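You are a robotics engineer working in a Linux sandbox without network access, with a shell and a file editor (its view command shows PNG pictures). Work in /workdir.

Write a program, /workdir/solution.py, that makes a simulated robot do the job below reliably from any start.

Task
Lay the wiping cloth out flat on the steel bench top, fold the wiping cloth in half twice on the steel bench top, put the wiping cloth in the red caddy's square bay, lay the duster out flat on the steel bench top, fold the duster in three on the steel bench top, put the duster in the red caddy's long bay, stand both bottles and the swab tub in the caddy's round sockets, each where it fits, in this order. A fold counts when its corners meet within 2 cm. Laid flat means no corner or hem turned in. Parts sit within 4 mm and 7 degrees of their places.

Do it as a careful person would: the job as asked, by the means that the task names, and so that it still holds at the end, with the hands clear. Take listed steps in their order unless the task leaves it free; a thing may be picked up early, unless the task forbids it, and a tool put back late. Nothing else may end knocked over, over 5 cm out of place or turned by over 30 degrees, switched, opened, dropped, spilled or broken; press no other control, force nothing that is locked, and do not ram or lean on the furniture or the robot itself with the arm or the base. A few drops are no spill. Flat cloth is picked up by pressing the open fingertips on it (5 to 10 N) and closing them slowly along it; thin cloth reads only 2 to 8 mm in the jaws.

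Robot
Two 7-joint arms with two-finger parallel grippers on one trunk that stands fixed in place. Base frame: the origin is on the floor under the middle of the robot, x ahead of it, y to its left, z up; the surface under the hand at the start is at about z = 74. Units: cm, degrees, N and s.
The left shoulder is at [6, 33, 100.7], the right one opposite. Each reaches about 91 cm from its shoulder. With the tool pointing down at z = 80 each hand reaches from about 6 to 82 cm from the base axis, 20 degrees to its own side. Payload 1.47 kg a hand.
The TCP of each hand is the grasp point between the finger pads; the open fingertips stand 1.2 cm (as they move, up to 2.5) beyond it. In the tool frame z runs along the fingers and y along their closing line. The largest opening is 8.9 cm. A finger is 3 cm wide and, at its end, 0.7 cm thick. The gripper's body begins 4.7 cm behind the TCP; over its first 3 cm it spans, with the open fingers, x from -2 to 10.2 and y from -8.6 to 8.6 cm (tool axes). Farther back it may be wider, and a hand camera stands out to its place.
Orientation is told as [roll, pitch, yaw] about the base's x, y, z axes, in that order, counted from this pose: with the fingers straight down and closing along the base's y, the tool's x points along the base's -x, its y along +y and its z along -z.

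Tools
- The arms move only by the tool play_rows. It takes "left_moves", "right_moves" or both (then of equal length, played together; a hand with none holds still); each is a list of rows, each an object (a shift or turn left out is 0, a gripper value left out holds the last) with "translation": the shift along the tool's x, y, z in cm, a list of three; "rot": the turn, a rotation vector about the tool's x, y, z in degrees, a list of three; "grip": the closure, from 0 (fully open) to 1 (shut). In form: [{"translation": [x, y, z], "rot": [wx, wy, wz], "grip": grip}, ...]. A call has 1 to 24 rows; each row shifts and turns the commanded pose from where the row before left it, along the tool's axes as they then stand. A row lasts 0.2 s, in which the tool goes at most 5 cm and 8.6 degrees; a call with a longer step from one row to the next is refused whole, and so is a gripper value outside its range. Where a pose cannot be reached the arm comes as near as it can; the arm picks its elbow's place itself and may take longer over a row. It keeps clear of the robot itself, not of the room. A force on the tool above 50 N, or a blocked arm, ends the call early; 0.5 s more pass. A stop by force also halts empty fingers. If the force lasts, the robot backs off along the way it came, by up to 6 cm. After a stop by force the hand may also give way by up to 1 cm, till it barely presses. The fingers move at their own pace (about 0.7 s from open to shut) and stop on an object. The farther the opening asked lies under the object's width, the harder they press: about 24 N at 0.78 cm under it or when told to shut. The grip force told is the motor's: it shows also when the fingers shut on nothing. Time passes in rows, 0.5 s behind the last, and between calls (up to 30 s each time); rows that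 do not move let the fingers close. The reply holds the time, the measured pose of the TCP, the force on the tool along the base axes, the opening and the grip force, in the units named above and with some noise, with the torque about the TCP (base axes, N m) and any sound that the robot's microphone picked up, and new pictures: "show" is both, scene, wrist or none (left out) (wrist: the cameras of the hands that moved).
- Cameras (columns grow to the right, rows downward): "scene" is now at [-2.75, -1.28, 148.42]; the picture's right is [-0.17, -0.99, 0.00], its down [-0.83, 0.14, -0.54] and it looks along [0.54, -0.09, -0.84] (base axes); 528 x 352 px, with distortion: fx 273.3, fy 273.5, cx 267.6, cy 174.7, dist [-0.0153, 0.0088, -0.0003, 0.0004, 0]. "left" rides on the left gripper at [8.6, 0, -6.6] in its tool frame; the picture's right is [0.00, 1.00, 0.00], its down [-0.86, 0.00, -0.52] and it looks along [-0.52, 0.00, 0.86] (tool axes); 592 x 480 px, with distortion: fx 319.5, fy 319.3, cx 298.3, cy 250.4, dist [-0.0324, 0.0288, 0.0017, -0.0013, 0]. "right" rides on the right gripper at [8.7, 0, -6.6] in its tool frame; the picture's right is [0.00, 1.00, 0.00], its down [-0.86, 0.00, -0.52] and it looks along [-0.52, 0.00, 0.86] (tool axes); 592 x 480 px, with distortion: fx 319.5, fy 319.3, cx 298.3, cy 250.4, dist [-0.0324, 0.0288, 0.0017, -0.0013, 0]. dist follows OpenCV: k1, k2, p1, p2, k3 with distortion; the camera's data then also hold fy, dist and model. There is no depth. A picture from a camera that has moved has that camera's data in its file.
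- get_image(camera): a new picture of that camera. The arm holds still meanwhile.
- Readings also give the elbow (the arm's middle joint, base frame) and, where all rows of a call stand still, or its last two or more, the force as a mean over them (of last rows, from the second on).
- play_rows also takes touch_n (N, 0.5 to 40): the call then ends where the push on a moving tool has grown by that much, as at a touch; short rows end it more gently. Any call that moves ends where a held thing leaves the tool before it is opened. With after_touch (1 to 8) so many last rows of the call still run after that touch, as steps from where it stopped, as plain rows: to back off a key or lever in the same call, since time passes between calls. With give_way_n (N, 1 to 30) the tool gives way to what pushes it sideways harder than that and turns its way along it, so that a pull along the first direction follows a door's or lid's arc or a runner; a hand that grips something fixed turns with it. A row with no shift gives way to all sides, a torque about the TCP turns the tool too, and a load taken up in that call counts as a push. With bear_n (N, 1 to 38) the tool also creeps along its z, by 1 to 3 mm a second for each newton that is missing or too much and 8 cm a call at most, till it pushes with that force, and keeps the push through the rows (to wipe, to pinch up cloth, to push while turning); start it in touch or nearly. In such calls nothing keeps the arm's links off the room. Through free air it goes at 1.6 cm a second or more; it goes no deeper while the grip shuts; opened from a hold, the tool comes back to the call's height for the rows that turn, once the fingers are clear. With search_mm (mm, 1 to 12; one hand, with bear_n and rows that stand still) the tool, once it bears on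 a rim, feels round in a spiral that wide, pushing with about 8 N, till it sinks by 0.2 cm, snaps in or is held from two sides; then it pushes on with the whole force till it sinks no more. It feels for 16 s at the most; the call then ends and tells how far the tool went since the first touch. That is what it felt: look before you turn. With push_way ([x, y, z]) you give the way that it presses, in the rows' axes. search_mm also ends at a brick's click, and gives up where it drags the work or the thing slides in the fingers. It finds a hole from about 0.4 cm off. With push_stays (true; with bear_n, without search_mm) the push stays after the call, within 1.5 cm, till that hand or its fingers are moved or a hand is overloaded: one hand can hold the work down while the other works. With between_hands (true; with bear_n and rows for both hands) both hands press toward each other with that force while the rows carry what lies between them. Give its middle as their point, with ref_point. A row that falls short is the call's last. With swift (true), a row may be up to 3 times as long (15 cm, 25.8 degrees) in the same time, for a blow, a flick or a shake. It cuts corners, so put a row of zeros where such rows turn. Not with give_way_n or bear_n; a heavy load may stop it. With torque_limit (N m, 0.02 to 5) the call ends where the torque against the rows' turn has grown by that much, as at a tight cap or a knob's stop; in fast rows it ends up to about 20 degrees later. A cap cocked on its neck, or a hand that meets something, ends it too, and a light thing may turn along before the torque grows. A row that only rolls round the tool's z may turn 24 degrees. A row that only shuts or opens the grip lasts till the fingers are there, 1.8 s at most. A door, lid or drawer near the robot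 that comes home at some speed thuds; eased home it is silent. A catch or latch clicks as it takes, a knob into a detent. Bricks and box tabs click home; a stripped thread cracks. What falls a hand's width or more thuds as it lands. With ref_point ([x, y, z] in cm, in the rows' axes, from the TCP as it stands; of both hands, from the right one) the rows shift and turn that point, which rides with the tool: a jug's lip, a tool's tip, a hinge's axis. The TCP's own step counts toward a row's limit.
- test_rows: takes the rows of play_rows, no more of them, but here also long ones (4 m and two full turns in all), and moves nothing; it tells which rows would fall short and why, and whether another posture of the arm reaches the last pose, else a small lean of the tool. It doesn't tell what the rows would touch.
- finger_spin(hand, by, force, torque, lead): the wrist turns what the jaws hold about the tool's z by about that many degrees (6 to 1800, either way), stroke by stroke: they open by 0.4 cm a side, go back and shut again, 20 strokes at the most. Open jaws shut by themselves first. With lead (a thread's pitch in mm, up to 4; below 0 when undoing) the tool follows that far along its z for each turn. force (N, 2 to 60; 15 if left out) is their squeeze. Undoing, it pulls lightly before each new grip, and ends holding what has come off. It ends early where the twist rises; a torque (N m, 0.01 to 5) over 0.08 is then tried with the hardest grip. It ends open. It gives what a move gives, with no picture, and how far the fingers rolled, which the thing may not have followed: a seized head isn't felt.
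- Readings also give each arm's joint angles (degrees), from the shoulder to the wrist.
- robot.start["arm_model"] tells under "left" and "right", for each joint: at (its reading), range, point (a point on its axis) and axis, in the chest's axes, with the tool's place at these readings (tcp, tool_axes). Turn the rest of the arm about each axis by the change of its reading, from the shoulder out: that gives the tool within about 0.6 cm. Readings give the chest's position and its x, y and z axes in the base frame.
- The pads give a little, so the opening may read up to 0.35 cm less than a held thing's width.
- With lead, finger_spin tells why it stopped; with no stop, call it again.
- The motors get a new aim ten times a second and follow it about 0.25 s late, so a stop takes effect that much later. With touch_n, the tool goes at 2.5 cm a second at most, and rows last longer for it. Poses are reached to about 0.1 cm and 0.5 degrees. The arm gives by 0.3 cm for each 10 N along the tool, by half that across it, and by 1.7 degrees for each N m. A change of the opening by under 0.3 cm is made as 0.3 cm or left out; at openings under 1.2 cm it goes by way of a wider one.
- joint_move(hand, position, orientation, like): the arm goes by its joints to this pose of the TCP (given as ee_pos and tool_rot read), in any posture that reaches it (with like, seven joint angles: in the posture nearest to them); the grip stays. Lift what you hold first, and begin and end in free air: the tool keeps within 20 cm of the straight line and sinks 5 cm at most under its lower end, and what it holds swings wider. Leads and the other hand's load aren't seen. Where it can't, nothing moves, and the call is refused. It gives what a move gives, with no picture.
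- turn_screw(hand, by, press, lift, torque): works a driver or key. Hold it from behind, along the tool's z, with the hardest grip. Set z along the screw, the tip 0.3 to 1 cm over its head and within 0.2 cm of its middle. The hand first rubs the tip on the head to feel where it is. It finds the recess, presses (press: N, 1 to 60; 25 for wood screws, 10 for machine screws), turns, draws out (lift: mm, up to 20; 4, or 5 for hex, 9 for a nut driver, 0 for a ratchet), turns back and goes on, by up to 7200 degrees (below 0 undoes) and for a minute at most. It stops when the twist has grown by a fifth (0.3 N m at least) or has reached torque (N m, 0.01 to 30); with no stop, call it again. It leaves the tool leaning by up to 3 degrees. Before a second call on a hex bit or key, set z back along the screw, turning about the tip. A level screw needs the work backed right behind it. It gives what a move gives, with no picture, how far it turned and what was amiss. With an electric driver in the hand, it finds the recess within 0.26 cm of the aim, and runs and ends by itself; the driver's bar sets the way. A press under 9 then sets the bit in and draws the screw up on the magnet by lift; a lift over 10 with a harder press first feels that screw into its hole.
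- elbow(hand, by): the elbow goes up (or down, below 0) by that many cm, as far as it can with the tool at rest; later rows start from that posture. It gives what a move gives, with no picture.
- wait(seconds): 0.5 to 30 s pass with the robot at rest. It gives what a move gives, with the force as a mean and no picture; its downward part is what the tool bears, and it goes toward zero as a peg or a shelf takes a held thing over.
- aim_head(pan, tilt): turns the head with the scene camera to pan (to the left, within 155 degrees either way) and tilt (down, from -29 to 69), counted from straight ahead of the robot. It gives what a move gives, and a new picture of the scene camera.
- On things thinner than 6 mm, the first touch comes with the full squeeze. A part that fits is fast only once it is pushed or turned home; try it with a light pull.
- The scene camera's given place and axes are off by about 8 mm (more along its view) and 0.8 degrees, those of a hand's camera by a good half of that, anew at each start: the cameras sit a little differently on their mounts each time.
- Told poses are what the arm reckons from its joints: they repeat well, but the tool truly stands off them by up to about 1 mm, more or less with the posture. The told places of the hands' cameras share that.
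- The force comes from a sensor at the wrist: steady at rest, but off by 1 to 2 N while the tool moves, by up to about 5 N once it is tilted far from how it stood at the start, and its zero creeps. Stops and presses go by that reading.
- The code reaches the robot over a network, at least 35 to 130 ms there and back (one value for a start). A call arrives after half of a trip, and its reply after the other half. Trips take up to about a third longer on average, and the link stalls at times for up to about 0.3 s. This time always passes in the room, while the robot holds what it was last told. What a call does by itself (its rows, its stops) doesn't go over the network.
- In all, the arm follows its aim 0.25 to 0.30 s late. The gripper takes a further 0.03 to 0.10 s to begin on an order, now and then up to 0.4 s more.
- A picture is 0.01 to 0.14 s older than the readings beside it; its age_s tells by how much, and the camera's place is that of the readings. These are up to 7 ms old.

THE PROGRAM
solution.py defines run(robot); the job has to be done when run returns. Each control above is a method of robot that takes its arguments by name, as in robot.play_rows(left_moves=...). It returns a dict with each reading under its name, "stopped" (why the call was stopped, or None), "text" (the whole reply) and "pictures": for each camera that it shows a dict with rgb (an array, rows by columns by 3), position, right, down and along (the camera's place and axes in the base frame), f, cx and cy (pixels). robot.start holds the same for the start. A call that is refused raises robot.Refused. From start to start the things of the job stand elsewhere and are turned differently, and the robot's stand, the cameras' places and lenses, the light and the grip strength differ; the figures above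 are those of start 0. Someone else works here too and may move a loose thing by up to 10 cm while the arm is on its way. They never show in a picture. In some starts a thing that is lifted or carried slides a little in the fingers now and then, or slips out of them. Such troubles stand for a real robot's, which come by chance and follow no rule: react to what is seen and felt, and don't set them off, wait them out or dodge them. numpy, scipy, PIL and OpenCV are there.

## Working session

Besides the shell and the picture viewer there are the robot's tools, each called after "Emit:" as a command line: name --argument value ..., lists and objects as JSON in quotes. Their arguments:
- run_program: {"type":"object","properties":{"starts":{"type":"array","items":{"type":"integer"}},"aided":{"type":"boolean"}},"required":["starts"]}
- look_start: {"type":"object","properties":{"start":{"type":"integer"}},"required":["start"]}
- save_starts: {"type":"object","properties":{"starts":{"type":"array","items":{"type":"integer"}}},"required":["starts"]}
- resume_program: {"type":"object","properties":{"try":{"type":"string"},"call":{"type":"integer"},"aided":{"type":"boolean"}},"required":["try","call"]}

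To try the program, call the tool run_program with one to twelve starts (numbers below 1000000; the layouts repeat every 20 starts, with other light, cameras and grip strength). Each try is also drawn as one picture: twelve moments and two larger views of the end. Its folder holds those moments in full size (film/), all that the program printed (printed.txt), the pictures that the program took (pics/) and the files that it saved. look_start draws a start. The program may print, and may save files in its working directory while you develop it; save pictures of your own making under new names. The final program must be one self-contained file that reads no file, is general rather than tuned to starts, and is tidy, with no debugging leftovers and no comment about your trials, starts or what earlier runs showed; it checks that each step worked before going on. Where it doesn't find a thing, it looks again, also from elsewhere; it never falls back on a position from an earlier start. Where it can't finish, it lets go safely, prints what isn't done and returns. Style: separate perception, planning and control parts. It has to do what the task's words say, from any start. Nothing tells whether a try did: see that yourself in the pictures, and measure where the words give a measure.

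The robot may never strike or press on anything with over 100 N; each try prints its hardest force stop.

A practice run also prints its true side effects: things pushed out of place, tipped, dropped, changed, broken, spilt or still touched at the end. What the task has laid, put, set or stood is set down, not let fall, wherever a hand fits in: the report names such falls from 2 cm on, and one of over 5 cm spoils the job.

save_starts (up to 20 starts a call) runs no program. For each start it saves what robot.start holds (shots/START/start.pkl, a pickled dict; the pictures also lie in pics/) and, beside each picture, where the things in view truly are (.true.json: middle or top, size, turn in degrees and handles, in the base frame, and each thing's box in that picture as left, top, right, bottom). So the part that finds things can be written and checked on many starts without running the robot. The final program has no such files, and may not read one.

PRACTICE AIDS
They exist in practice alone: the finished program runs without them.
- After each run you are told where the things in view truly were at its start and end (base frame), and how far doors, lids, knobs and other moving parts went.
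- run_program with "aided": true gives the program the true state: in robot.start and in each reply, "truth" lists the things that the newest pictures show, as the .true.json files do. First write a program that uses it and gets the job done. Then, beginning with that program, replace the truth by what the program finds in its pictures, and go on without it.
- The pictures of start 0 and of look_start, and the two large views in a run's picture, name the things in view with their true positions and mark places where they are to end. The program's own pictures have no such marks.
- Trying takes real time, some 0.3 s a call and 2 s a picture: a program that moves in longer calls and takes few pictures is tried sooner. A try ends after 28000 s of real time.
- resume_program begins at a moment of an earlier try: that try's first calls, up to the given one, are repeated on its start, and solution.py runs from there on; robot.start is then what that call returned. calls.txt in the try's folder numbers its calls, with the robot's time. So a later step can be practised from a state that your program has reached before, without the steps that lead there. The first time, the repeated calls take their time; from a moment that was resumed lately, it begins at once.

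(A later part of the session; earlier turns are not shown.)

```bash
cd /workdir; ls; ls src dev; wc -l src/*.py dev/*.py; cat src/a_head.py src/b_view.py src/c_caddy.py
```

```text
__pycache__
dev
pics
runs
shots
solution.py
src
start0
dev:
b2.py
bench1.py
build.sh
cal1.py
cal2.py
cloth1.py
corners.py
draw.py
e1.py
e10.py
e11.py
e12.py
e13.py
e14.py
e15.py
e16.py
e2.py
e3.py
e4.py
e5.py
e6.py
e7.py
e8.py
e9.py
hooks.py
hues.py
kin.py
last.sh
lib0.py
lib1.py
look1.py
m1.py
m2.py
m3.py
mont.py
off.py
sheet.py
t.py

src:
a_head.py
b_view.py
c_caddy.py
d_cloth.py
f_plan.py
g_clothplan.py
h_arms.py
j_cloth.py
    57 src/a_head.py
   113 src/b_view.py
   111 src/c_caddy.py
   176 src/d_cloth.py
   128 src/f_plan.py
   136 src/g_clothplan.py
   217 src/h_arms.py
   200 src/j_cloth.py
     8 dev/b2.py
    12 dev/bench1.py
    18 dev/cal1.py
    33 dev/cal2.py
    27 dev/cloth1.py
    16 dev/corners.py
    12 dev/draw.py
    27 dev/e1.py
    10 dev/e10.py
    36 dev/e11.py
    20 dev/e12.py
    15 dev/e13.py
    14 dev/e14.py
    13 dev/e15.py
    14 dev/e16.py
    30 dev/e2.py
    13 dev/e3.py
    31 dev/e4.py
    12 dev/e5.py
    14 dev/e6.py
     7 dev/e7.py
    18 dev/e8.py
    34 dev/e9.py
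    77 dev/hooks.py
    14 dev/hues.py
    33 dev/kin.py
   107 dev/lib0.py
   181 dev/lib1.py
    10 dev/look1.py
    14 dev/m1.py
    39 dev/m2.py
    63 dev/m3.py
    13 dev/mont.py
     7 dev/off.py
    15 dev/sheet.py
    25 dev/t.py
  2170 total
"""Flatten, fold and stow two cloths, then stand two bottles and a tub in the caddy.

Perception turns pictures into outlines and places, planning picks grips and paths,
control moves the arms, and the job strings them together. Units: cm, degrees, N, s.
"""
import itertools
import math
from dataclasses import dataclass, field, replace

import cv2
import numpy as np
from scipy.ndimage import map_coordinates
from scipy.optimize import least_squares
from scipy.spatial.transform import Rotation

HANDS = ("left", "right")
TABLE = 74.0
RIM = TABLE + 3.0
CADDY_FLOOR = TABLE + 0.4
CADDY_FOOT = TABLE + 0.75


class Trouble(Exception):
    """A step did not work."""


class OutOfTime(Exception):
    """The job has to be given up."""


def unit(v):
    return np.asarray(v, float) / max(np.linalg.norm(v), 1e-9)


def apart(a, b):
    return float(np.linalg.norm(np.asarray(a, float) - b))


def at(xy, z):
    return np.array([xy[0], xy[1], z], float)


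def heading(v):
    return math.degrees(math.atan2(v[1], v[0]))


def toward(angle):
    return np.array([math.cos(math.radians(angle)), math.sin(math.radians(angle))])


def across(v):
    return np.array([-v[1], v[0]], float)


def wrap(angle, about=0.0, period=360.0):
    return (angle - about + period / 2) % period - period / 2 + about


# ================================================================ perception

HUES = {"red": (-15, 14), "orange": (16, 30), "yellow": (31, 62), "green": (100, 165), "blue": (200, 245)}


class View:
    """A picture with its camera. `mount` corrects the told place and axes of the camera."""

    def __init__(self, picture, camera, mount=np.zeros(6)):
        self.camera = camera
        self.lens = np.array([[picture["f"], 0, picture["cx"]],
                              [0, picture.get("fy", picture["f"]), picture["cy"]], [0, 0, 1.0]])
        self.distortion = np.array(picture.get("dist", np.zeros(5)), float)
        self.told_place = np.array(picture["position"], float)
        self.told_axes = np.column_stack([picture["right"], picture["down"], picture["along"]])
        self.remount(mount)

        rgb = cv2.GaussianBlur(np.asarray(picture["rgb"], np.float32), (0, 0), 0.7)
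        greys = rgb[::4, ::4].reshape(-1, 3)
        greys = greys[(np.ptp(greys, axis=1) < 0.25 * greys.max(1)) & (greys.max(1) > 45) & (greys.max(1) < 240)]
        self.level = 120.0
        if len(greys) > 200:
            rgb /= np.median(greys / greys.mean(1, keepdims=True), axis=0).astype(np.float32)
            self.level = float(np.median(greys))
        self.rgb = rgb
        self.bright = rgb.max(2)
        self.chroma = self.bright - rgb.min(2)
        self.purity = self.chroma / (self.bright + 15)
        self.hue = wrap(cv2.cvtColor(rgb / 255, cv2.COLOR_RGB2HSV)[..., 0], about=150)
        self.clear = self._uncovered()

    def remount(self, mount):
        self.place = self.told_place + self.told_axes @ mount[:3]
        self.axes = self.told_axes @ Rotation.from_rotvec(mount[3:], degrees=True).as_matrix()

    def _uncovered(self):
        """The part of the picture that is neither its border nor covered by the hand's fingers."""
        clear = np.zeros(self.bright.shape, bool)
        clear[3:-3, 3:-3] = True
        if self.camera in HANDS:
            dark = (self.bright < 0.55 * self.level) & (self.purity < 0.3)
            dark[:int(self.lens[1, 2])] = False
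            dark = cv2.morphologyEx(dark.astype(np.uint8), cv2.MORPH_OPEN, disc(3))
            clear &= cv2.dilate(cv2.morphologyEx(dark, cv2.MORPH_CLOSE, disc(8)), disc(4)) == 0
        return clear

    def coloured(self, colour):
        """A mask of one colour whose border lies where the colour has faded by half."""
        low, high = HUES[colour]
        in_hue = (self.hue > low) & (self.hue < high)
        core = cv2.morphologyEx((in_hue & (self.purity > 0.32)).astype(np.uint8), cv2.MORPH_OPEN, disc(1))
        strongest = cv2.dilate(self.chroma * core, disc(2))
        fringe = in_hue & (strongest > 0) & (self.chroma > 0.5 * strongest)
        return (fringe | (cv2.erode(core, disc(1)) > 0)).astype(np.uint8)

    def rays(self, pixels):
        flat = cv2.undistortPoints(np.asarray(pixels, float).reshape(-1, 1, 2), self.lens, self.distortion)
        return np.column_stack([flat[:, 0], np.ones(len(flat))])

    def hit(self, rays, z):
        """Where rays, given in the camera's axes, meet the level plane at height z."""
        way = rays @ self.axes.T
        return self.place[:2] + way[:, :2] * ((z - self.place[2]) / np.minimum(way[:, 2], -1e-3))[:, None]

    def pixels(self, points):
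        local = (np.asarray(points, float) - self.place) @ self.axes
        x, y = (np.clip(local[..., i] / np.maximum(local[..., 2], 1e-3), -2, 2) for i in (0, 1))
        k1, k2, p1, p2, k3 = self.distortion
        r2 = x * x + y * y
        gain = 1 + r2 * (k1 + r2 * (k2 + r2 * k3))
        u = x * gain + 2 * p1 * x * y + p2 * (r2 + 2 * x * x)
        v = y * gain + p1 * (r2 + 2 * y * y) + 2 * p2 * x * y
        return np.stack([u * self.lens[0, 0] + self.lens[0, 2], v * self.lens[1, 1] + self.lens[1, 2]], -1)

    def from_above(self, images, grid, z):
        """Images of this view as they lie on a level grid at height z; 0 outside of the picture."""
        uv = self.pixels(grid.points(z)).astype(np.float32)
        return [cv2.remap(image.astype(np.float32), uv[..., 0], uv[..., 1], cv2.INTER_LINEAR) for image in images]

    def outline(self, mask):
        """Pixels on the true border of the largest patch of a mask, without those where it is cut off."""
        contours = cv2.findContours(mask, cv2.RETR_EXTERNAL, cv2.CHAIN_APPROX_NONE)[0]
        if not contours:
            return np.zeros((0, 2))
        border = max(contours, key=cv2.contourArea)[:, 0]
        along = (np.roll(border, -3, 0) - np.roll(border, 3, 0)).astype(float)
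        outward = np.column_stack([-along[:, 1], along[:, 0]]) / np.maximum(np.hypot(*along.T), 1e-6)[:, None]
        return (border + 0.45 * outward)[self.clear[border[:, 1], border[:, 0]]]


def disc(radius):
    return cv2.getStructuringElement(cv2.MORPH_ELLIPSE, (2 * radius + 1, 2 * radius + 1))


@dataclass
class Grid:
    """Square cells on the level: rows run along x, columns along y."""
    low: np.ndarray
    high: np.ndarray
    cell: float

    def points(self, z):
        x, y = np.meshgrid(*(np.arange(self.low[i], self.high[i], self.cell) for i in (0, 1)), indexing="ij")
        return np.stack([x, y, np.full_like(x, z)], -1)

    def places(self, pixels):
        return self.low + np.asarray(pixels, float)[..., ::-1] * self.cell

    def read(self, image, places):
        index = (np.asarray(places, float) - self.low) / self.cell
        return map_coordinates(image, np.moveaxis(index, -1, 0), order=1)


CADDY_ROUNDING = 1.2
BENCH_SIZE = (70.0, 128.0)


@dataclass
class Caddy:
    middle: np.ndarray
    turn: float
    half: np.ndarray

    @property
    def axes(self):
        return np.array([toward(self.turn), toward(self.turn + 90)])

    def gap(self, places):
        """Signed distance from the outer wall."""
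        over = np.abs((np.atleast_2d(places) - self.middle) @ self.axes.T) - (self.half - CADDY_ROUNDING)
        return np.hypot(*np.maximum(over, 0).T) + np.minimum(over.max(1), 0) - CADDY_ROUNDING

    def corners(self):
        return self.middle + (np.array([[1, 1], [1, -1], [-1, -1], [-1, 1]]) * self.half) @ self.axes


def rough_caddy(view):
    """The caddy from one picture, or None."""
    border = view.outline(view.coloured("red"))
    if len(border) < 100:
        return None
    middle, size, turn = cv2.minAreaRect(view.hit(view.rays(border), RIM).astype(np.float32))
    if not (20 < min(size) and max(size) < 45):
        return None
    half = np.array(size if abs(wrap(turn, period=180)) < 45 else size[::-1]) / 2
    return Caddy(np.array(middle), wrap(turn, period=90), half)


def fit_mounts(misfit, start, views, cameras):
    """Least squares over a thing's own values and the mounts of the named cameras."""
    count = len(start)

    def mounts_in(values):
        return dict(zip(cameras, values[count:].reshape(-1, 6)))

    def whole_misfit(values):
        for camera, mount in mounts_in(values).items():
            for view in views:
                if view.camera == camera:
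                    view.remount(mount)
        return np.concatenate([misfit(values[:count]), 0.12 * values[count:]])

    values = np.concatenate([start, np.zeros(6 * len(cameras))])
    for scale in (1.0, 0.1):
        values = least_squares(whole_misfit, values, loss="cauchy", f_scale=scale, max_nfev=40).x
    return values[:count], mounts_in(values), float(np.median(np.abs(whole_misfit(values))))


def fit_caddy(views, guess, cameras=()):
    """Fit the caddy to its outlines. With cameras named, their mounts and its size are fitted too."""
    borders = [(view, view.outline(view.coloured("red"))[::4]) for view in views]
    seen = [(view, view.rays(border)) for view, border in borders if len(border) > 25]
    if not seen:
        raise Trouble("the caddy is not in view")

    def caddy_of(values):
        return Caddy(values[:2], float(values[2]), values[3:] if cameras else guess.half)

    def misfit(values):
        caddy = caddy_of(values)
        return np.concatenate([np.minimum(caddy.gap(view.hit(rays, CADDY_FOOT)), caddy.gap(view.hit(rays, RIM)))
                               for view, rays in seen])

    start = np.concatenate([guess.middle, [guess.turn], guess.half if cameras else []])
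    values, mounts, scatter = fit_mounts(misfit, start, views, cameras)
    if scatter > 0.25:
        raise Trouble("the caddy's outline doesn't fit")
    return caddy_of(values), mounts


@dataclass
class Bench:
    near: float
    far: float
    right: float
    left: float

    def margin(self, places):
        """How far inside of the nearest edge the worst of these places lies."""
        x, y = np.atleast_2d(places)[:, :2].T
        return float(np.min([x - self.near, self.far - x, y - self.right, self.left - y]))


def find_bench(view, caddy):
    """The bench from the first long straight edges before the caddy and to its left."""
    low, high = caddy.corners().min(0), caddy.corners().max(0)
    grid = Grid(low - [45, 5], high + [45, 125], 0.4)
    picture, inside = view.from_above([np.log(view.rgb + 20), view.clear & (view.purity < 0.3)], grid, TABLE)
    picture = cv2.GaussianBlur(picture, (0, 0), 1.0)
    inside = cv2.erode((inside > 0.99).astype(np.float32), disc(6))

    def first_edge(axis, lines, span):
        step = np.linalg.norm(np.roll(picture, 2, axis) - np.roll(picture, -2, axis), axis=2) * inside
        places = np.stack(np.meshgrid(lines, span, indexing="ij"), -1)
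        strength = np.percentile(grid.read(step, places if axis == 0 else places[..., ::-1]), 35, axis=1)
        for k in range(len(lines) - 4):
            if strength[k] > max(0.05, 3 * np.median(strength[:k + 20])) and strength[k] >= strength[k:k + 4].max():
                return float(lines[k])
        raise Trouble("the bench's edges are not in view")

    near = first_edge(0, np.arange(low[0] + 12, low[0] - 40, -0.4), np.linspace(high[1] + 2, high[1] + 50, 80))
    left = first_edge(1, np.arange(high[1] + 10, high[1] + 120, 0.4), np.linspace(near + 4, near + 60, 80))
    return Bench(near, near + BENCH_SIZE[0], left - BENCH_SIZE[1], left)
```

```bash
cd /workdir; cat src/d_cloth.py src/f_plan.py
```

```text
@dataclass
class Tip:
    """A point that stands out of a cloth's outline. `quality` tells how much it looks like a bare corner."""
    place: np.ndarray
    inward: np.ndarray
    index: int
    quality: float


@dataclass
class Patch:
    """A cloth as seen from above. The outline runs anticlockwise in even steps."""
    outline: np.ndarray
    area: float
    middle: np.ndarray
    deepest: np.ndarray
    whole: bool
    grid: Grid
    inside: np.ndarray
    creases: np.ndarray
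    view: View

    def roughness(self, places):
        """The share of these places that shows a hem, fold or wrinkle."""
        return float(np.mean(self.grid.read(self.creases, places) > 0.09))

    def box(self):
        """Middle, direction of the longer side, length and width of the tightest rectangle."""
        middle, size, turn = cv2.minAreaRect(self.outline.astype(np.float32))
        return np.array(middle), toward(turn if size[0] > size[1] else turn + 90), max(size), min(size)


OUTLINE_STEP = 0.15


def find_patch(view, colour, area, height=0.2):
    """The largest patch of a colour over an area (a Bench), or None."""
    grid = Grid(np.array([area.near, area.right]) - 4, np.array([area.far, area.left]) + 4, OUTLINE_STEP)
    mask, clear, shade = view.from_above([view.coloured(colour), view.clear, np.log(view.bright + 10)],
                                         grid, TABLE + height)
    mask = (cv2.GaussianBlur(mask, (0, 0), 0.8) > 0.5).astype(np.uint8)
    contours = cv2.findContours(cv2.morphologyEx(mask, cv2.MORPH_CLOSE, disc(2)),
                                cv2.RETR_EXTERNAL, cv2.CHAIN_APPROX_NONE)[0]
    contour = max(contours, key=cv2.contourArea, default=None)
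    if contour is None or cv2.contourArea(contour) * grid.cell ** 2 < 45:
        return None
    inside = cv2.drawContours(np.zeros_like(mask), [contour], 0, 1, -1)
    depth = cv2.distanceTransform(inside, cv2.DIST_L2, 3)
    outline = even_outline(grid.places(contour[:, 0]))
    shade = cv2.GaussianBlur(shade, (0, 0), 1.3)
    creases = np.hypot(*np.gradient(shade)) / grid.cell * 0.5 * (depth > 4)
    return Patch(outline=outline, area=float(cv2.contourArea(outline.astype(np.float32))),
                 middle=grid.places(np.argwhere(inside).mean(0)[::-1]),
                 deepest=grid.places(np.unravel_index(depth.argmax(), depth.shape)[::-1]),
                 whole=bool(clear[cv2.dilate(inside, disc(2)) > 0].min() > 0.5),
                 grid=grid, inside=depth * grid.cell, creases=creases, view=view)


def even_outline(points):
    """A closed line through the middles of a patch's outer cells, moved out onto its border and evenly spaced."""
    if cv2.contourArea(points.astype(np.float32), oriented=True) < 0:
        points = points[::-1]
    points = (np.roll(points, 1, 0) + 2 * points + np.roll(points, -1, 0)) / 4
    along = np.roll(points, -2, 0) - np.roll(points, 2, 0)
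    points = points + 0.45 * OUTLINE_STEP * along[:, ::-1] * [1, -1] / np.maximum(np.hypot(*along.T), 1e-6)[:, None]
    closed = np.vstack([points, points[:1]])
    length = np.concatenate([[0], np.cumsum(np.hypot(*np.diff(closed, axis=0).T))])
    return np.column_stack([np.interp(np.arange(0, length[-1], OUTLINE_STEP), length, closed[:, i]) for i in (0, 1)])


def fit_line(points):
    """A point on the best line, its direction from the first point to the last, and the points' scatter."""
    middle = points.mean(0)
    _, spread, axes = np.linalg.svd(points - middle, full_matrices=False)
    return middle, axes[0] * np.sign(axes[0] @ (points[-1] - points[0]) + 1e-9), spread[1] / math.sqrt(len(points))


def crossing(first, second):
    (p, u), (q, v) = first[:2], second[:2]
    slant = across(u) @ v
    return p + u * (across(q - p) @ v) / slant if abs(slant) > 0.05 else (p + q) / 2


def find_tips(patch):
    """The points that stand out of the outline, best first."""
    line, count = patch.outline, len(patch.outline)
    reach = round(2.2 / OUTLINE_STEP)
    before, after = np.roll(line, reach, 0) - line, np.roll(line, -reach, 0) - line
    opening = np.degrees(np.arctan2(after[:, 0] * before[:, 1] - after[:, 1] * before[:, 0],
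                                    (after * before).sum(1))) % 360
    tips = []
    for i in np.argsort(opening):
        if opening[i] > 150:
            break
        if opening[i] > opening[np.arange(i - reach, i + reach + 1) % count].min():
            continue
        arms = [fit_line(line[(i + way * np.arange(4, 27)) % count]) for way in (1, -1)]
        inward = unit(after[i] / apart(after[i], 0) + before[i] / apart(before[i], 0))
        angle = math.degrees(math.acos(np.clip(arms[0][1] @ arms[1][1], -1, 1)))
        blunt = apart(crossing(*arms), line[i])
        fan = np.array([line[i] + r * toward(heading(inward) + a) for r in np.arange(1.2, 5.5, 0.3)
                        for a in np.linspace(-0.35, 0.35, 9) * min(angle, 100)])
        corner_like = math.exp(-((angle - 88) / 28) ** 2 - (blunt / 0.9) ** 2 - ((arms[0][2] + arms[1][2]) / 0.22) ** 2)
        quality = corner_like * (1 - 0.6 * min(1.0, 2.5 * patch.roughness(fan))) + 0.002 * (150 - opening[i])
        tips.append(Tip(line[i], inward, int(i), quality))
    return sorted(tips, key=lambda tip: -tip.quality)


@dataclass
class Quad:
    """Four straight sides fitted to an outline; the corners run anticlockwise."""
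    corners: np.ndarray
    dents: np.ndarray
    waviness: float

    @property
    def sides(self):
        return np.hypot(*(np.roll(self.corners, -1, 0) - self.corners).T)

    @property
    def middle(self):
        return self.corners.mean(0)

    @property
    def skew(self):
        return abs(apart(self.corners[0], self.corners[2]) - apart(self.corners[1], self.corners[3]))


def fit_quad(patch):
    """The patch as a quadrangle, or None. `dents` tells how far the cloth falls short of each corner."""
    middle, along, length, width = patch.box()
    if patch.area < 0.75 * length * width:
        return None
    corners = middle + (np.array([[1, 1], [-1, 1], [-1, -1], [1, -1]]) * [length / 2, width / 2]) @ [along, across(along)]
    for band in (3.0, 1.2):
        lines, waviness = [], 0.0
        for a, b in zip(corners, np.roll(corners, -1, 0)):
            share = (patch.outline - a) @ (b - a) / apart(a, b) ** 2
            near = np.abs((patch.outline - a) @ across(unit(b - a))) < band
            points = patch.outline[near & (share > 0.17) & (share < 0.83)]
            if len(points) < 0.4 * apart(a, b) / OUTLINE_STEP:
                return None
            lines.append(fit_line(points))
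            waviness = max(waviness, np.abs((points - lines[-1][0]) @ across(lines[-1][1])).max())
        corners = np.array([crossing(lines[k - 1], lines[k]) for k in range(4)])
    dents = np.array([max(0.0, ((patch.outline - corner) @ unit(corners.mean(0) - corner)).min()) for corner in corners])
    return Quad(corners, dents, float(waviness))



def quad_tips(patch, quad):
    """The tips of a cloth that lies almost open."""
    tips = []
    for corner, dent in zip(quad.corners, quad.dents):
        inward = unit(quad.middle - corner)
        place = corner + max(dent - 0.2, 0) * inward
        fan = [place + r * toward(heading(inward) + a) for r in np.arange(1.2, 5.5, 0.3) for a in range(-30, 31, 10)]
        quality = math.exp(-dent / 2.5) * (1 - 0.6 * min(1.0, 2.5 * patch.roughness(fan)))
        tips.append(Tip(place, inward, int(np.hypot(*(patch.outline - place).T).argmin()), quality))
    return tips


def lies_as_seen(patch, view, colour, spot):
    """Whether a close view of a spot agrees with the patch."""
    along = np.roll(patch.outline, -6, 0) - np.roll(patch.outline, 6, 0)
    inward = along[:, ::-1] * [-1, 1] / np.maximum(np.hypot(*along.T), 1e-6)[:, None]
    near = np.hypot(*(patch.outline - spot).T) < 12
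    mask, agreed = view.coloured(colour), []
    for depth in (1.3, -2.0):
        places = (patch.outline + depth * inward)[near]
        places = places[(patch.grid.read(patch.inside, places) > 0.8) == (depth > 0)]
        u, v = np.round(view.pixels(np.column_stack([places, np.full(len(places), TABLE + 0.3)]))).astype(int).T
        u, v = np.clip(u, 0, mask.shape[1] - 1), np.clip(v, 0, mask.shape[0] - 1)
        agreed += list(((mask[v, u] > 0) == (depth > 0))[view.clear[v, u]])
    return len(agreed) < 20 or np.mean(agreed) > 0.8


# ================================================================ planning

SHOULDERS = {"left": np.array([6.0, 33.0, 100.7]), "right": np.array([6.0, -33.0, 100.7])}
UPPER_ARM, FOREARM, WRIST_BEHIND, WRIST_ASIDE = 29.8, 35.1, 24.7, 7.6
FINGERTIP = 2.45
WIDEST = 8.9
TRAVEL_HEIGHT = TABLE + 16.0


@dataclass
class Pose:
    """A hand: the point between its shut fingertips, its turn about the vertical, the way its fingers
    swing out of the vertical (a level vector in degrees), and its opening (None keeps it)."""
    tip: np.ndarray
    yaw: float
    lean: np.ndarray = field(default_factory=lambda: np.zeros(2))
    gap: float = None

    @property
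    def axes(self):
        tilt = Rotation.from_rotvec([self.lean[1], -self.lean[0], 0], degrees=True)
        return (tilt * Rotation.from_euler("z", self.yaw, degrees=True)).as_matrix() @ np.diag([-1.0, 1.0, -1.0])

    @property
    def tcp(self):
        return self.tip - FINGERTIP * self.axes[:, 2]

    @property
    def xy(self):
        return self.tip[:2]

    def but(self, **changes):
        return replace(self, **changes)

    def moved(self, shift=(0.0, 0.0), up=0.0):
        return self.but(tip=self.tip + at(shift, up))

    def raised_to(self, z):
        return self.but(tip=at(self.tip, z))

    def blend(self, other, share):
        return Pose(self.tip + share * (other.tip - self.tip), self.yaw + share * (other.yaw - self.yaw),
                    self.lean + share * (other.lean - self.lean), other.gap)


def fingers_short(gap):
    """How far the fingertips draw back as the hand opens."""
    return FINGERTIP - float(np.interp(gap, [0, 2.2, 4.0, 6.2, 8.9], [2.44, 2.53, 2.44, 2.08, 1.25]))


def wrist_of(hand, pose):
    along = pose.axes[:, 2]
    behind = pose.tcp - WRIST_BEHIND * along
    back = SHOULDERS[hand] - behind
    return behind + WRIST_ASIDE * unit(back - (back @ along) * along)


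def in_reach(hand, pose):
    return apart(wrist_of(hand, pose), SHOULDERS[hand]) < UPPER_ARM + FOREARM - 1.5


def within_reach(hand, pose):
    """The pose, leaning away from the shoulder as much as it takes to reach it."""
    away = unit(pose.xy - SHOULDERS[hand][:2])
    for lean in range(0, 50, 2):
        leaning = pose.but(lean=pose.lean + lean * away)
        if in_reach(hand, leaning):
            break
    return leaning


def middle_yaw(hand, place):
    """The yaw in the middle of the wrist's range."""
    return 180 + heading(np.asarray(place)[:2] - SHOULDERS[hand][:2])


def wrist_strain(hand, pose):
    return abs(pose.yaw - middle_yaw(hand, pose.tip))


def closing_yaw(hand, place, direction):
    """The easiest yaw at which the fingers close along a direction."""
    return wrap(heading(direction) - 90, middle_yaw(hand, place), 180)


def bulk(hand, pose):
    """Spheres (x, y, z, radius) that hold a hand, its camera and its forearm."""
    half = (WIDEST if pose.gap is None else pose.gap) / 2
    own = np.array([[0, half, 1, 1.6], [0, -half, 1, 1.6], [0, half, -2, 1.8], [0, -half, -2, 1.8],
                    [0, half + 1.6, -6, 2.4], [0, -half - 1.6, -6, 2.4], [8.6, 0, -7.8, 3.2], [6, 0, -11, 3.0],
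                    [0, 0, -12, 5.4], [0, 0, -16, 5.4], [0, 0, -20, 5.4], [0, 0, -25, 5.4]], float)
    own[:, :3] = pose.tcp + own[:, :3] @ pose.axes.T
    wrist = wrist_of(hand, pose)
    span = min(apart(wrist, SHOULDERS[hand]), UPPER_ARM + FOREARM)
    back = unit(SHOULDERS[hand] - wrist)
    along = (FOREARM ** 2 + span ** 2 - UPPER_ARM ** 2) / (2 * span)
    elbow = wrist + along * back + math.sqrt(max(FOREARM ** 2 - along ** 2, 0)) * unit([0, 0, 1] - back[2] * back)
    return np.vstack([own, [[*(wrist + share * (elbow - wrist)), 6.0] for share in (0, 0.2, 0.4, 0.6, 0.8)]])


def room_between(first, second):
    """The smallest gap between two sets of spheres."""
    return float((np.linalg.norm(first[:, None, :3] - second[:, :3], axis=2) - first[:, 3:] - second[:, 3]).min())


def hands_room(poses):
    return room_between(*(bulk(hand, poses[hand]) for hand in HANDS))


def view_pose(hand, place, yaw, height):
    """A pose from which the hand's camera, `height` above the bench, has a place in the middle of its free view."""
    pose = Pose(at(place, TABLE + height - 9.0), yaw, gap=WIDEST)
    return within_reach(hand, pose.moved(-toward(yaw) * (0.33 * height - 8.6)))


def aside(hand, pose):
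    """A place on the hand's own side where it can turn freely."""
    y = max(pose.tip[1], 35.0) if hand == "left" else min(pose.tip[1], -15.0)
    return Pose(np.array([38.0, y, max(pose.tip[2], TRAVEL_HEIGHT + 5)]), pose.yaw)


def side_by_side(middle, line, span, yaws):
    """Both hands on a line that runs from the right one to the left one; close hands lean apart."""
    lean = float(np.interp(span, [10, 20], [14, 0]))
    return {hand: Pose(middle + at(way * line * span / 2, 0), yaws[hand], -way * lean * line)
            for hand, way in zip(HANDS, (1, -1))}
```

```bash
cd /workdir; cat src/g_clothplan.py src/h_arms.py
```

```text
@dataclass
class Cloth:
    name: str
    colour: str
    side: float


WIPING_CLOTH = Cloth("wiping cloth", "blue", 29.6)
DUSTER = Cloth("duster", "yellow", 27.4)

CORNER_GAP = 4.0
CORNER_INSET = 4.0
CORNER_SLANT = 0
CORNER_SHIFT = 1.2
CORNER_FORCE = 10.0
LAY_HEADING = 20.0


def lies_flat(patch, quad, cloth):
    return (quad is not None and patch.area > 0.93 * cloth.side ** 2 and quad.sides.min() > 0.94 * cloth.side
            and quad.dents.max() < 1.5 and quad.waviness < 0.8 and quad.skew < 1.5)


def pinch_poses(hand, spot, direction, gap):
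    """The poses in reach that pinch at a spot along a direction with both fingertips level."""
    yaw = closing_yaw(hand, spot, direction)
    poses = [Pose(at(spot, TABLE), yaw + half, lean * toward(yaw), gap)
             for half in (0, -180, 180) for lean in (0, 6, -6, 12, -12, 20, -20)]
    return [pose for pose in poses if wrist_strain(hand, pose) < 155 and in_reach(hand, pose.moved(up=9))]


def easiest_grips(choices, later=lambda hand, pose: pose):
    """One pose a hand from its choices, or None. `later` tells how the hand will stand at the end."""
    def effort(hand, pose):
        strain = wrist_strain(hand, later(hand, pose))
        return max(strain, wrist_strain(hand, pose)) + 8 * apart(pose.lean, 0) + 1000 * (strain > 155)

    options = [dict(zip(choices, poses)) for poses in itertools.product(*choices.values())]
    for effort_sum, k in sorted((sum(effort(*item) for item in poses.items()), k) for k, poses in enumerate(options)):
        if effort_sum < 1000 and (len(choices) == 1 or hands_room(options[k]) > 1.2):
            return options[k]
    return None


@dataclass
class Spread:
    """Two grips with the ways from them into the cloth, the hands' turns in the air and the way they then draw."""
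    inward: dict
    grips: dict
    turns: dict
    way: np.ndarray


def rim_between(patch, a, b):
    steps = abs(a.index - b.index)
    return min(steps, len(patch.outline) - steps) * OUTLINE_STEP


def spread_choices(patch, quad, cloth):
    """Pairs of tips with how much they promise to open the cloth."""
    if quad is not None and patch.area > 0.78 * cloth.side ** 2:
        tips = quad_tips(patch, quad)
        return [(a.quality * b.quality, a, b) for a, b in zip(tips, tips[1:] + tips[:1])]
    choices = []
    for a, b in itertools.combinations(find_tips(patch), 2):
        span = apart(a.place, b.place) / cloth.side
        hem = abs(rim_between(patch, a, b) / cloth.side - 1) < 0.25
        fit = 0.5 if span > 1.04 else (1.0 if hem else 0.7) * min(1.0, 0.35 + span)
        choices.append(((0.1 + a.quality) * (0.1 + b.quality) * fit, a, b))
    return choices


def ranked_pairs(patch, quad, cloth):
    def worth(choice):
        promise, a, b = choice
        return promise * (0.75 + 0.25 * abs(unit(a.place - b.place) @ toward(LAY_HEADING + 90)))

    return sorted(((worth(choice), *choice[1:]) for choice in spread_choices(patch, quad, cloth)),
                  key=lambda choice: -choice[0])


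def plan_spread(patch, a, b, centre):
    """How to spread a cloth by these two tips, or None where the hands can't take both."""
    tips = dict(zip(HANDS, sorted((a, b), key=lambda tip: -tip.place[1])))
    spots = {hand: tip.place + CORNER_INSET * tip.inward for hand, tip in tips.items()}
    line = unit(spots["left"] - spots["right"])
    if apart(*spots.values()) < 9.5 or line[1] < 0.2:
        return None
    side = np.sign((patch.middle - a.place) @ across(line) + 1e-6)
    way = toward(LAY_HEADING) * side
    swing = LAY_HEADING + 90 - heading(line)
    out = {"left": toward(LAY_HEADING + 90), "right": toward(LAY_HEADING - 90)}
    turns = {hand: swing + wrap(heading(out[hand] + way) - heading(-tip.inward) - swing) for hand, tip in tips.items()}
    closing = {hand: toward(heading(tip.inward) + CORNER_SLANT * side * way_of) for (hand, tip), way_of in zip(tips.items(), (1, -1))}
    if CORNER_SLANT:
        spots = {hand: spots[hand] + 1.6 * closing[hand] for hand in HANDS}
    grips = easiest_grips({hand: pinch_poses(hand, spots[hand], closing[hand], CORNER_GAP) for hand in HANDS},
                          lambda hand, pose: Pose(at(centre + 12 * out[hand], TABLE), pose.yaw + turns[hand]))
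    return Spread(closing, grips, turns, way) if grips else None


def drawing_path(end, way, hang, drag, low=0.8):
    """Points along which cloth that hangs `hang` below the fingertips is laid down and drawn `drag` further."""
    start = end - way * (hang + drag)
    return [at(start, TABLE + hang + 2.5), at(start + way * 2.5, TABLE + hang - 0.5),
            at(end - way * 2.0, TABLE + low + 0.8), at(end, TABLE + low)]


def fold_line(quad, share, wish):
    """The line across a quad that runs nearest to the heading `wish`, at a share of its other sides.

    Returns its right and its left end, and the length of the sides that it divides. The share counts
    from the side that lies to the right of the line."""
    options = []
    for k in range(4):
        a, b, c, d = np.roll(quad.corners, k, 0)
        options.append((a + share * (d - a), b + share * (c - b), (apart(a, d) + apart(b, c)) / 2))
    return max(options, key=lambda option: unit(option[1] - option[0]) @ toward(wish))


def line_grips(right, left, inset, gap, swing=0.0):
    """Two grips on a fold line that close across it."""
    line = unit(left - right)
    spots = {"left": left - inset * line, "right": right + inset * line}
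    return easiest_grips({hand: pinch_poses(hand, spot, across(line), gap) for hand, spot in spots.items()},
                         lambda hand, pose: pose.but(yaw=pose.yaw + swing))


def carried(held, middle, swing=0.0):
    """Hands moved as one, so that the point between their tips is at `middle`, and turned about it."""
    centre = np.mean([pose.tip for pose in held.values()], axis=0)
    turn = Rotation.from_euler("z", swing, degrees=True).as_matrix()
    return {hand: Pose(middle + turn @ (pose.tip - centre), pose.yaw + swing, turn[:2, :2] @ pose.lean)
            for hand, pose in held.items()}


# ================================================================ control

TIME_ALLOWED = 2000.0


class Arms:
    """Moves the two hands and takes pictures."""

    def __init__(self, robot):
        self.robot = robot
        self.readings = dict(robot.start)
        self.mounts = {}
        self.deadline = self.readings["time"] + TIME_ALLOWED

    def call(self, tool, **arguments):
        if self.readings["time"] > self.deadline:
            raise OutOfTime("the job takes too long")
        try:
            reply = getattr(self.robot, tool)(**arguments)
        except self.robot.Refused as refusal:
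            raise Trouble(f"{tool} was refused: {refusal}") from refusal
        self.readings.update(reply)
        return reply

    def look(self, camera):
        picture = self.call("get_image", camera=camera)["pictures"][camera]
        return View(picture, camera, self.mounts.get(camera, np.zeros(6)))

    def opening(self, hand):
        return self.readings[hand + "_grip_width"]

    def force(self, hand):
        return np.array(self.readings[hand + "_wrist_force"], float)

    def pose(self, hand):
        tcp = np.array(self.readings[hand + "_ee_pos"], float)
        turn = Rotation.from_euler("xyz", self.readings[hand + "_tool_rot"], degrees=True)
        along = turn.apply([0, 0, -1])
        lean = unit(along[:2]) * math.degrees(math.acos(min(1.0, -along[2])))
        level = Rotation.from_rotvec([-lean[1], lean[0], 0], degrees=True) * turn
        roll = self.readings[hand + "_joint angles"][6] * (1 if hand == "left" else -1)
        return Pose(tcp + FINGERTIP * along, wrap(heading(level.apply([1, 0, 0])), middle_yaw(hand, tcp) + roll), lean)

    def poses(self, hands=HANDS):
        return {hand: self.pose(hand) for hand in hands}

    def play(self, rows, **options):
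        return self.call("play_rows", **{hand + "_moves": moves for hand, moves in rows.items()}, **options)

    def rows(self, hand, path):
        rows, last = [], self.pose(hand)
        for pose in path:
            rows.append({"translation": (last.axes.T @ (pose.tcp - last.tcp)).tolist(),
                         "rot": Rotation.from_matrix(last.axes.T @ pose.axes).as_rotvec(degrees=True).tolist()})
            if pose.gap is not None:
                rows[-1]["grip"] = closure(pose.gap)
            last = pose
        return rows

    def follow(self, waypoints, step=4.2, turn=7.5, **options):
        """Move through waypoints (hand -> Pose) on straight lines. Returns why it was stopped, or None."""
        last, path = self.poses(waypoints[0]), []
        for goal in waypoints:
            goal = {hand: within_reach(hand, pose) for hand, pose in goal.items()}
            count = max(math.ceil(max(apart(goal[hand].tcp, last[hand].tcp) / step, 1,
                                      math.hypot(goal[hand].yaw - last[hand].yaw,
                                                 apart(goal[hand].lean, last[hand].lean)) / turn)) for hand in goal)
            path += [{hand: last[hand].blend(goal[hand], (k + 1) / count) for hand in goal} for k in range(count)]
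            last = goal
        for first in range(0, len(path), 24):
            part = path[first:first + 24]
            stopped = self.play({hand: self.rows(hand, [row[hand] for row in part]) for hand in last},
                                **options)["stopped"]
            if stopped:
                return stopped
            if any(apart(self.pose(hand).tip, pose.tip) > 1.5 for hand, pose in part[-1].items()):
                return "a hand fell short"
        return None

    def move(self, *waypoints, **options):
        stopped = self.follow(waypoints, **options)
        if stopped:
            raise Trouble(stopped)

    def spin(self, yaws):
        turns = {hand: yaw - self.pose(hand).yaw for hand, yaw in yaws.items()}
        count = math.ceil(max(map(abs, turns.values())) / 23)
        if count > 1:
            self.play({hand: [{"rot": [0, 0, -turn / count]}] * count for hand, turn in turns.items()})

    def tuck_elbows(self, hands):
        """Raise elbows that have swung out sideways."""
        for hand in hands:
            shoulder = SHOULDERS[hand][:2]
            out = across(unit(self.pose(hand).xy - shoulder)) @ (self.readings[hand + "_elbow"][:2] - shoulder)
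            if abs(out) > 9:
                try:
                    self.call("elbow", hand=hand, by=10.0)
                except Trouble:
                    pass

    def travel(self, goals):
        """Take empty hands up, over and down to their goals, keeping them off each other."""
        goals = {hand: within_reach(hand, pose) for hand, pose in goals.items()}
        risen = {hand: pose.raised_to(max(pose.tip[2], TRAVEL_HEIGHT)) for hand, pose in self.poses(goals).items()}
        if any(self.pose(hand).tip[2] < TRAVEL_HEIGHT - 1 for hand in goals):
            self.move(risen)
        over = {hand: pose.raised_to(max(pose.tip[2], TRAVEL_HEIGHT)) for hand, pose in goals.items()}
        turned = {hand: risen[hand].but(yaw=goals[hand].yaw) for hand in goals}
        yaws = {hand: pose.yaw for hand, pose in goals.items()}
        self.tuck_elbows(goals)
        if self._free([turned, over]) and all(wrist_strain(*item) < 165 for item in turned.items()):
            self.spin(yaws)
        elif not self._free([over]):
            self.move({hand: aside(hand, pose) for hand, pose in self.poses().items()})
            self.spin(yaws)
        self.move(over, goals)

    def _free(self, waypoints):
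        last = self.poses()
        for goal in waypoints:
            goal = {**last, **goal}
            for share in np.linspace(0.1, 1, 10):
                if hands_room({hand: last[hand].blend(goal[hand], share) for hand in HANDS}) < 0.5:
                    return False
            last = goal
        return True

    def open(self, hands, gap):
        self.play({hand: [{"grip": closure(gap)}] * 2 for hand in hands})

    def _onto_cloth(self, poses, thickness, floor=TABLE):
        self.move({hand: pose.raised_to(floor + 0.4 + thickness - fingers_short(pose.gap or 0)
                                        + 0.025 * apart(pose.lean, 0)) for hand, pose in poses.items()}, step=3)

    def _bear(self, force, gaps, shifts, settle):
        """Press on the cloth while the fingers go through `gaps` and the hands shift evenly along it."""
        rows = {}
        for hand, shift in shifts.items():
            step = (self.pose(hand).axes.T @ at(np.divide(shift, len(gaps)), 0)).tolist()
            rows[hand] = [{}] * 3 + [{"grip": closure(gap), "translation": step} for gap in gaps] + [{}] * settle
        return self.play(rows, bear_n=force)

    def ease_off(self, hands, inward=0.0):
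        """Lift pressing hands just clear of the bench."""
        poses = self.poses(hands)
        middle = np.mean([pose.xy for pose in poses.values()], axis=0)
        self.follow([{hand: pose.moved(inward * unit(middle - pose.xy), up=1.5) for hand, pose in poses.items()}],
                    step=0.8)

    def pinch(self, grips, force=7.0, thickness=0.2, shifts=None, slack=0.0):
        """Press the open fingertips on cloth and shut them along it. Tells whether every hand holds some."""
        self._onto_cloth(grips, thickness)
        gap = next(iter(grips.values())).gap
        self._bear(force, np.linspace(gap, 0, 7)[1:], shifts or dict.fromkeys(grips, (0, 0)), 3)
        for _ in range(3):
            before = {hand: self.opening(hand) for hand in grips}
            if max(before.values()) < 0.4:
                break
            self.play({hand: [{"grip": 1.0}] * 3 for hand in grips}, bear_n=3.0)
            if all(before[hand] - self.opening(hand) < 0.05 for hand in grips):
                break
        self.ease_off(grips, slack)
        return all(map(self.holds_cloth, grips))

    def holds_cloth(self, hand):
        return self.opening(hand) > 0.09

    def smooth_out(self, hands, gap, force=5.0, shifts=None, thickness=0.0, floor=TABLE):
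        """Let go by opening the fingers while they press on the cloth, which draws out the pinched ridge."""
        self._onto_cloth(self.poses(hands), thickness, floor)
        self._bear(force, np.linspace(0, gap, 7)[1:], shifts or dict.fromkeys(hands, (0, 0)), 2)
        self.rise(hands)

    def drop_out(self, hands, gap):
        """Let go by opening the fingers where they are."""
        self.open(hands, gap)
        self.rise(hands)

    def rise(self, hands, by=8.0):
        self.follow([{hand: pose.moved(up=by) for hand, pose in self.poses(hands).items()}], step=2.5)

    def slide(self, hand, grip, shift):
        """Press on a cloth and push it over the bench."""
        self._onto_cloth({hand: grip}, 0.5)
        self._bear(4.0, [grip.gap] * min(20, math.ceil(apart(shift, 0) / 1.5) + 1), {hand: shift}, 1)
        self.rise([hand])

    def tauten(self, longest):
        """Draw the hands apart until the cloth between them is straight. Returns their distance."""
        line = unit(self.pose("left").xy - self.pose("right").xy)

        def span():
            return apart(self.pose("left").xy, self.pose("right").xy)

        def tension():
            return float((self.force("right") - self.force("left"))[:2] @ line) / 2

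        def widen(by, **options):
            self.follow([{hand: self.pose(hand).moved(line * way * by / 2) for hand, way in zip(HANDS, (1, -1))}],
                        **options)

        slack = tension()
        for _ in range(6):
            if span() > longest - 0.3 or not all(map(self.holds_cloth, HANDS)):
                break
            widen(min(9.0, longest - span()), step=0.2, touch_n=2.2)
            if tension() - slack > 0.6:
                widen(-0.2)
                break
        return span()


def closure(gap):
    return float(np.clip(1 - gap / WIDEST, 0, 1))
```

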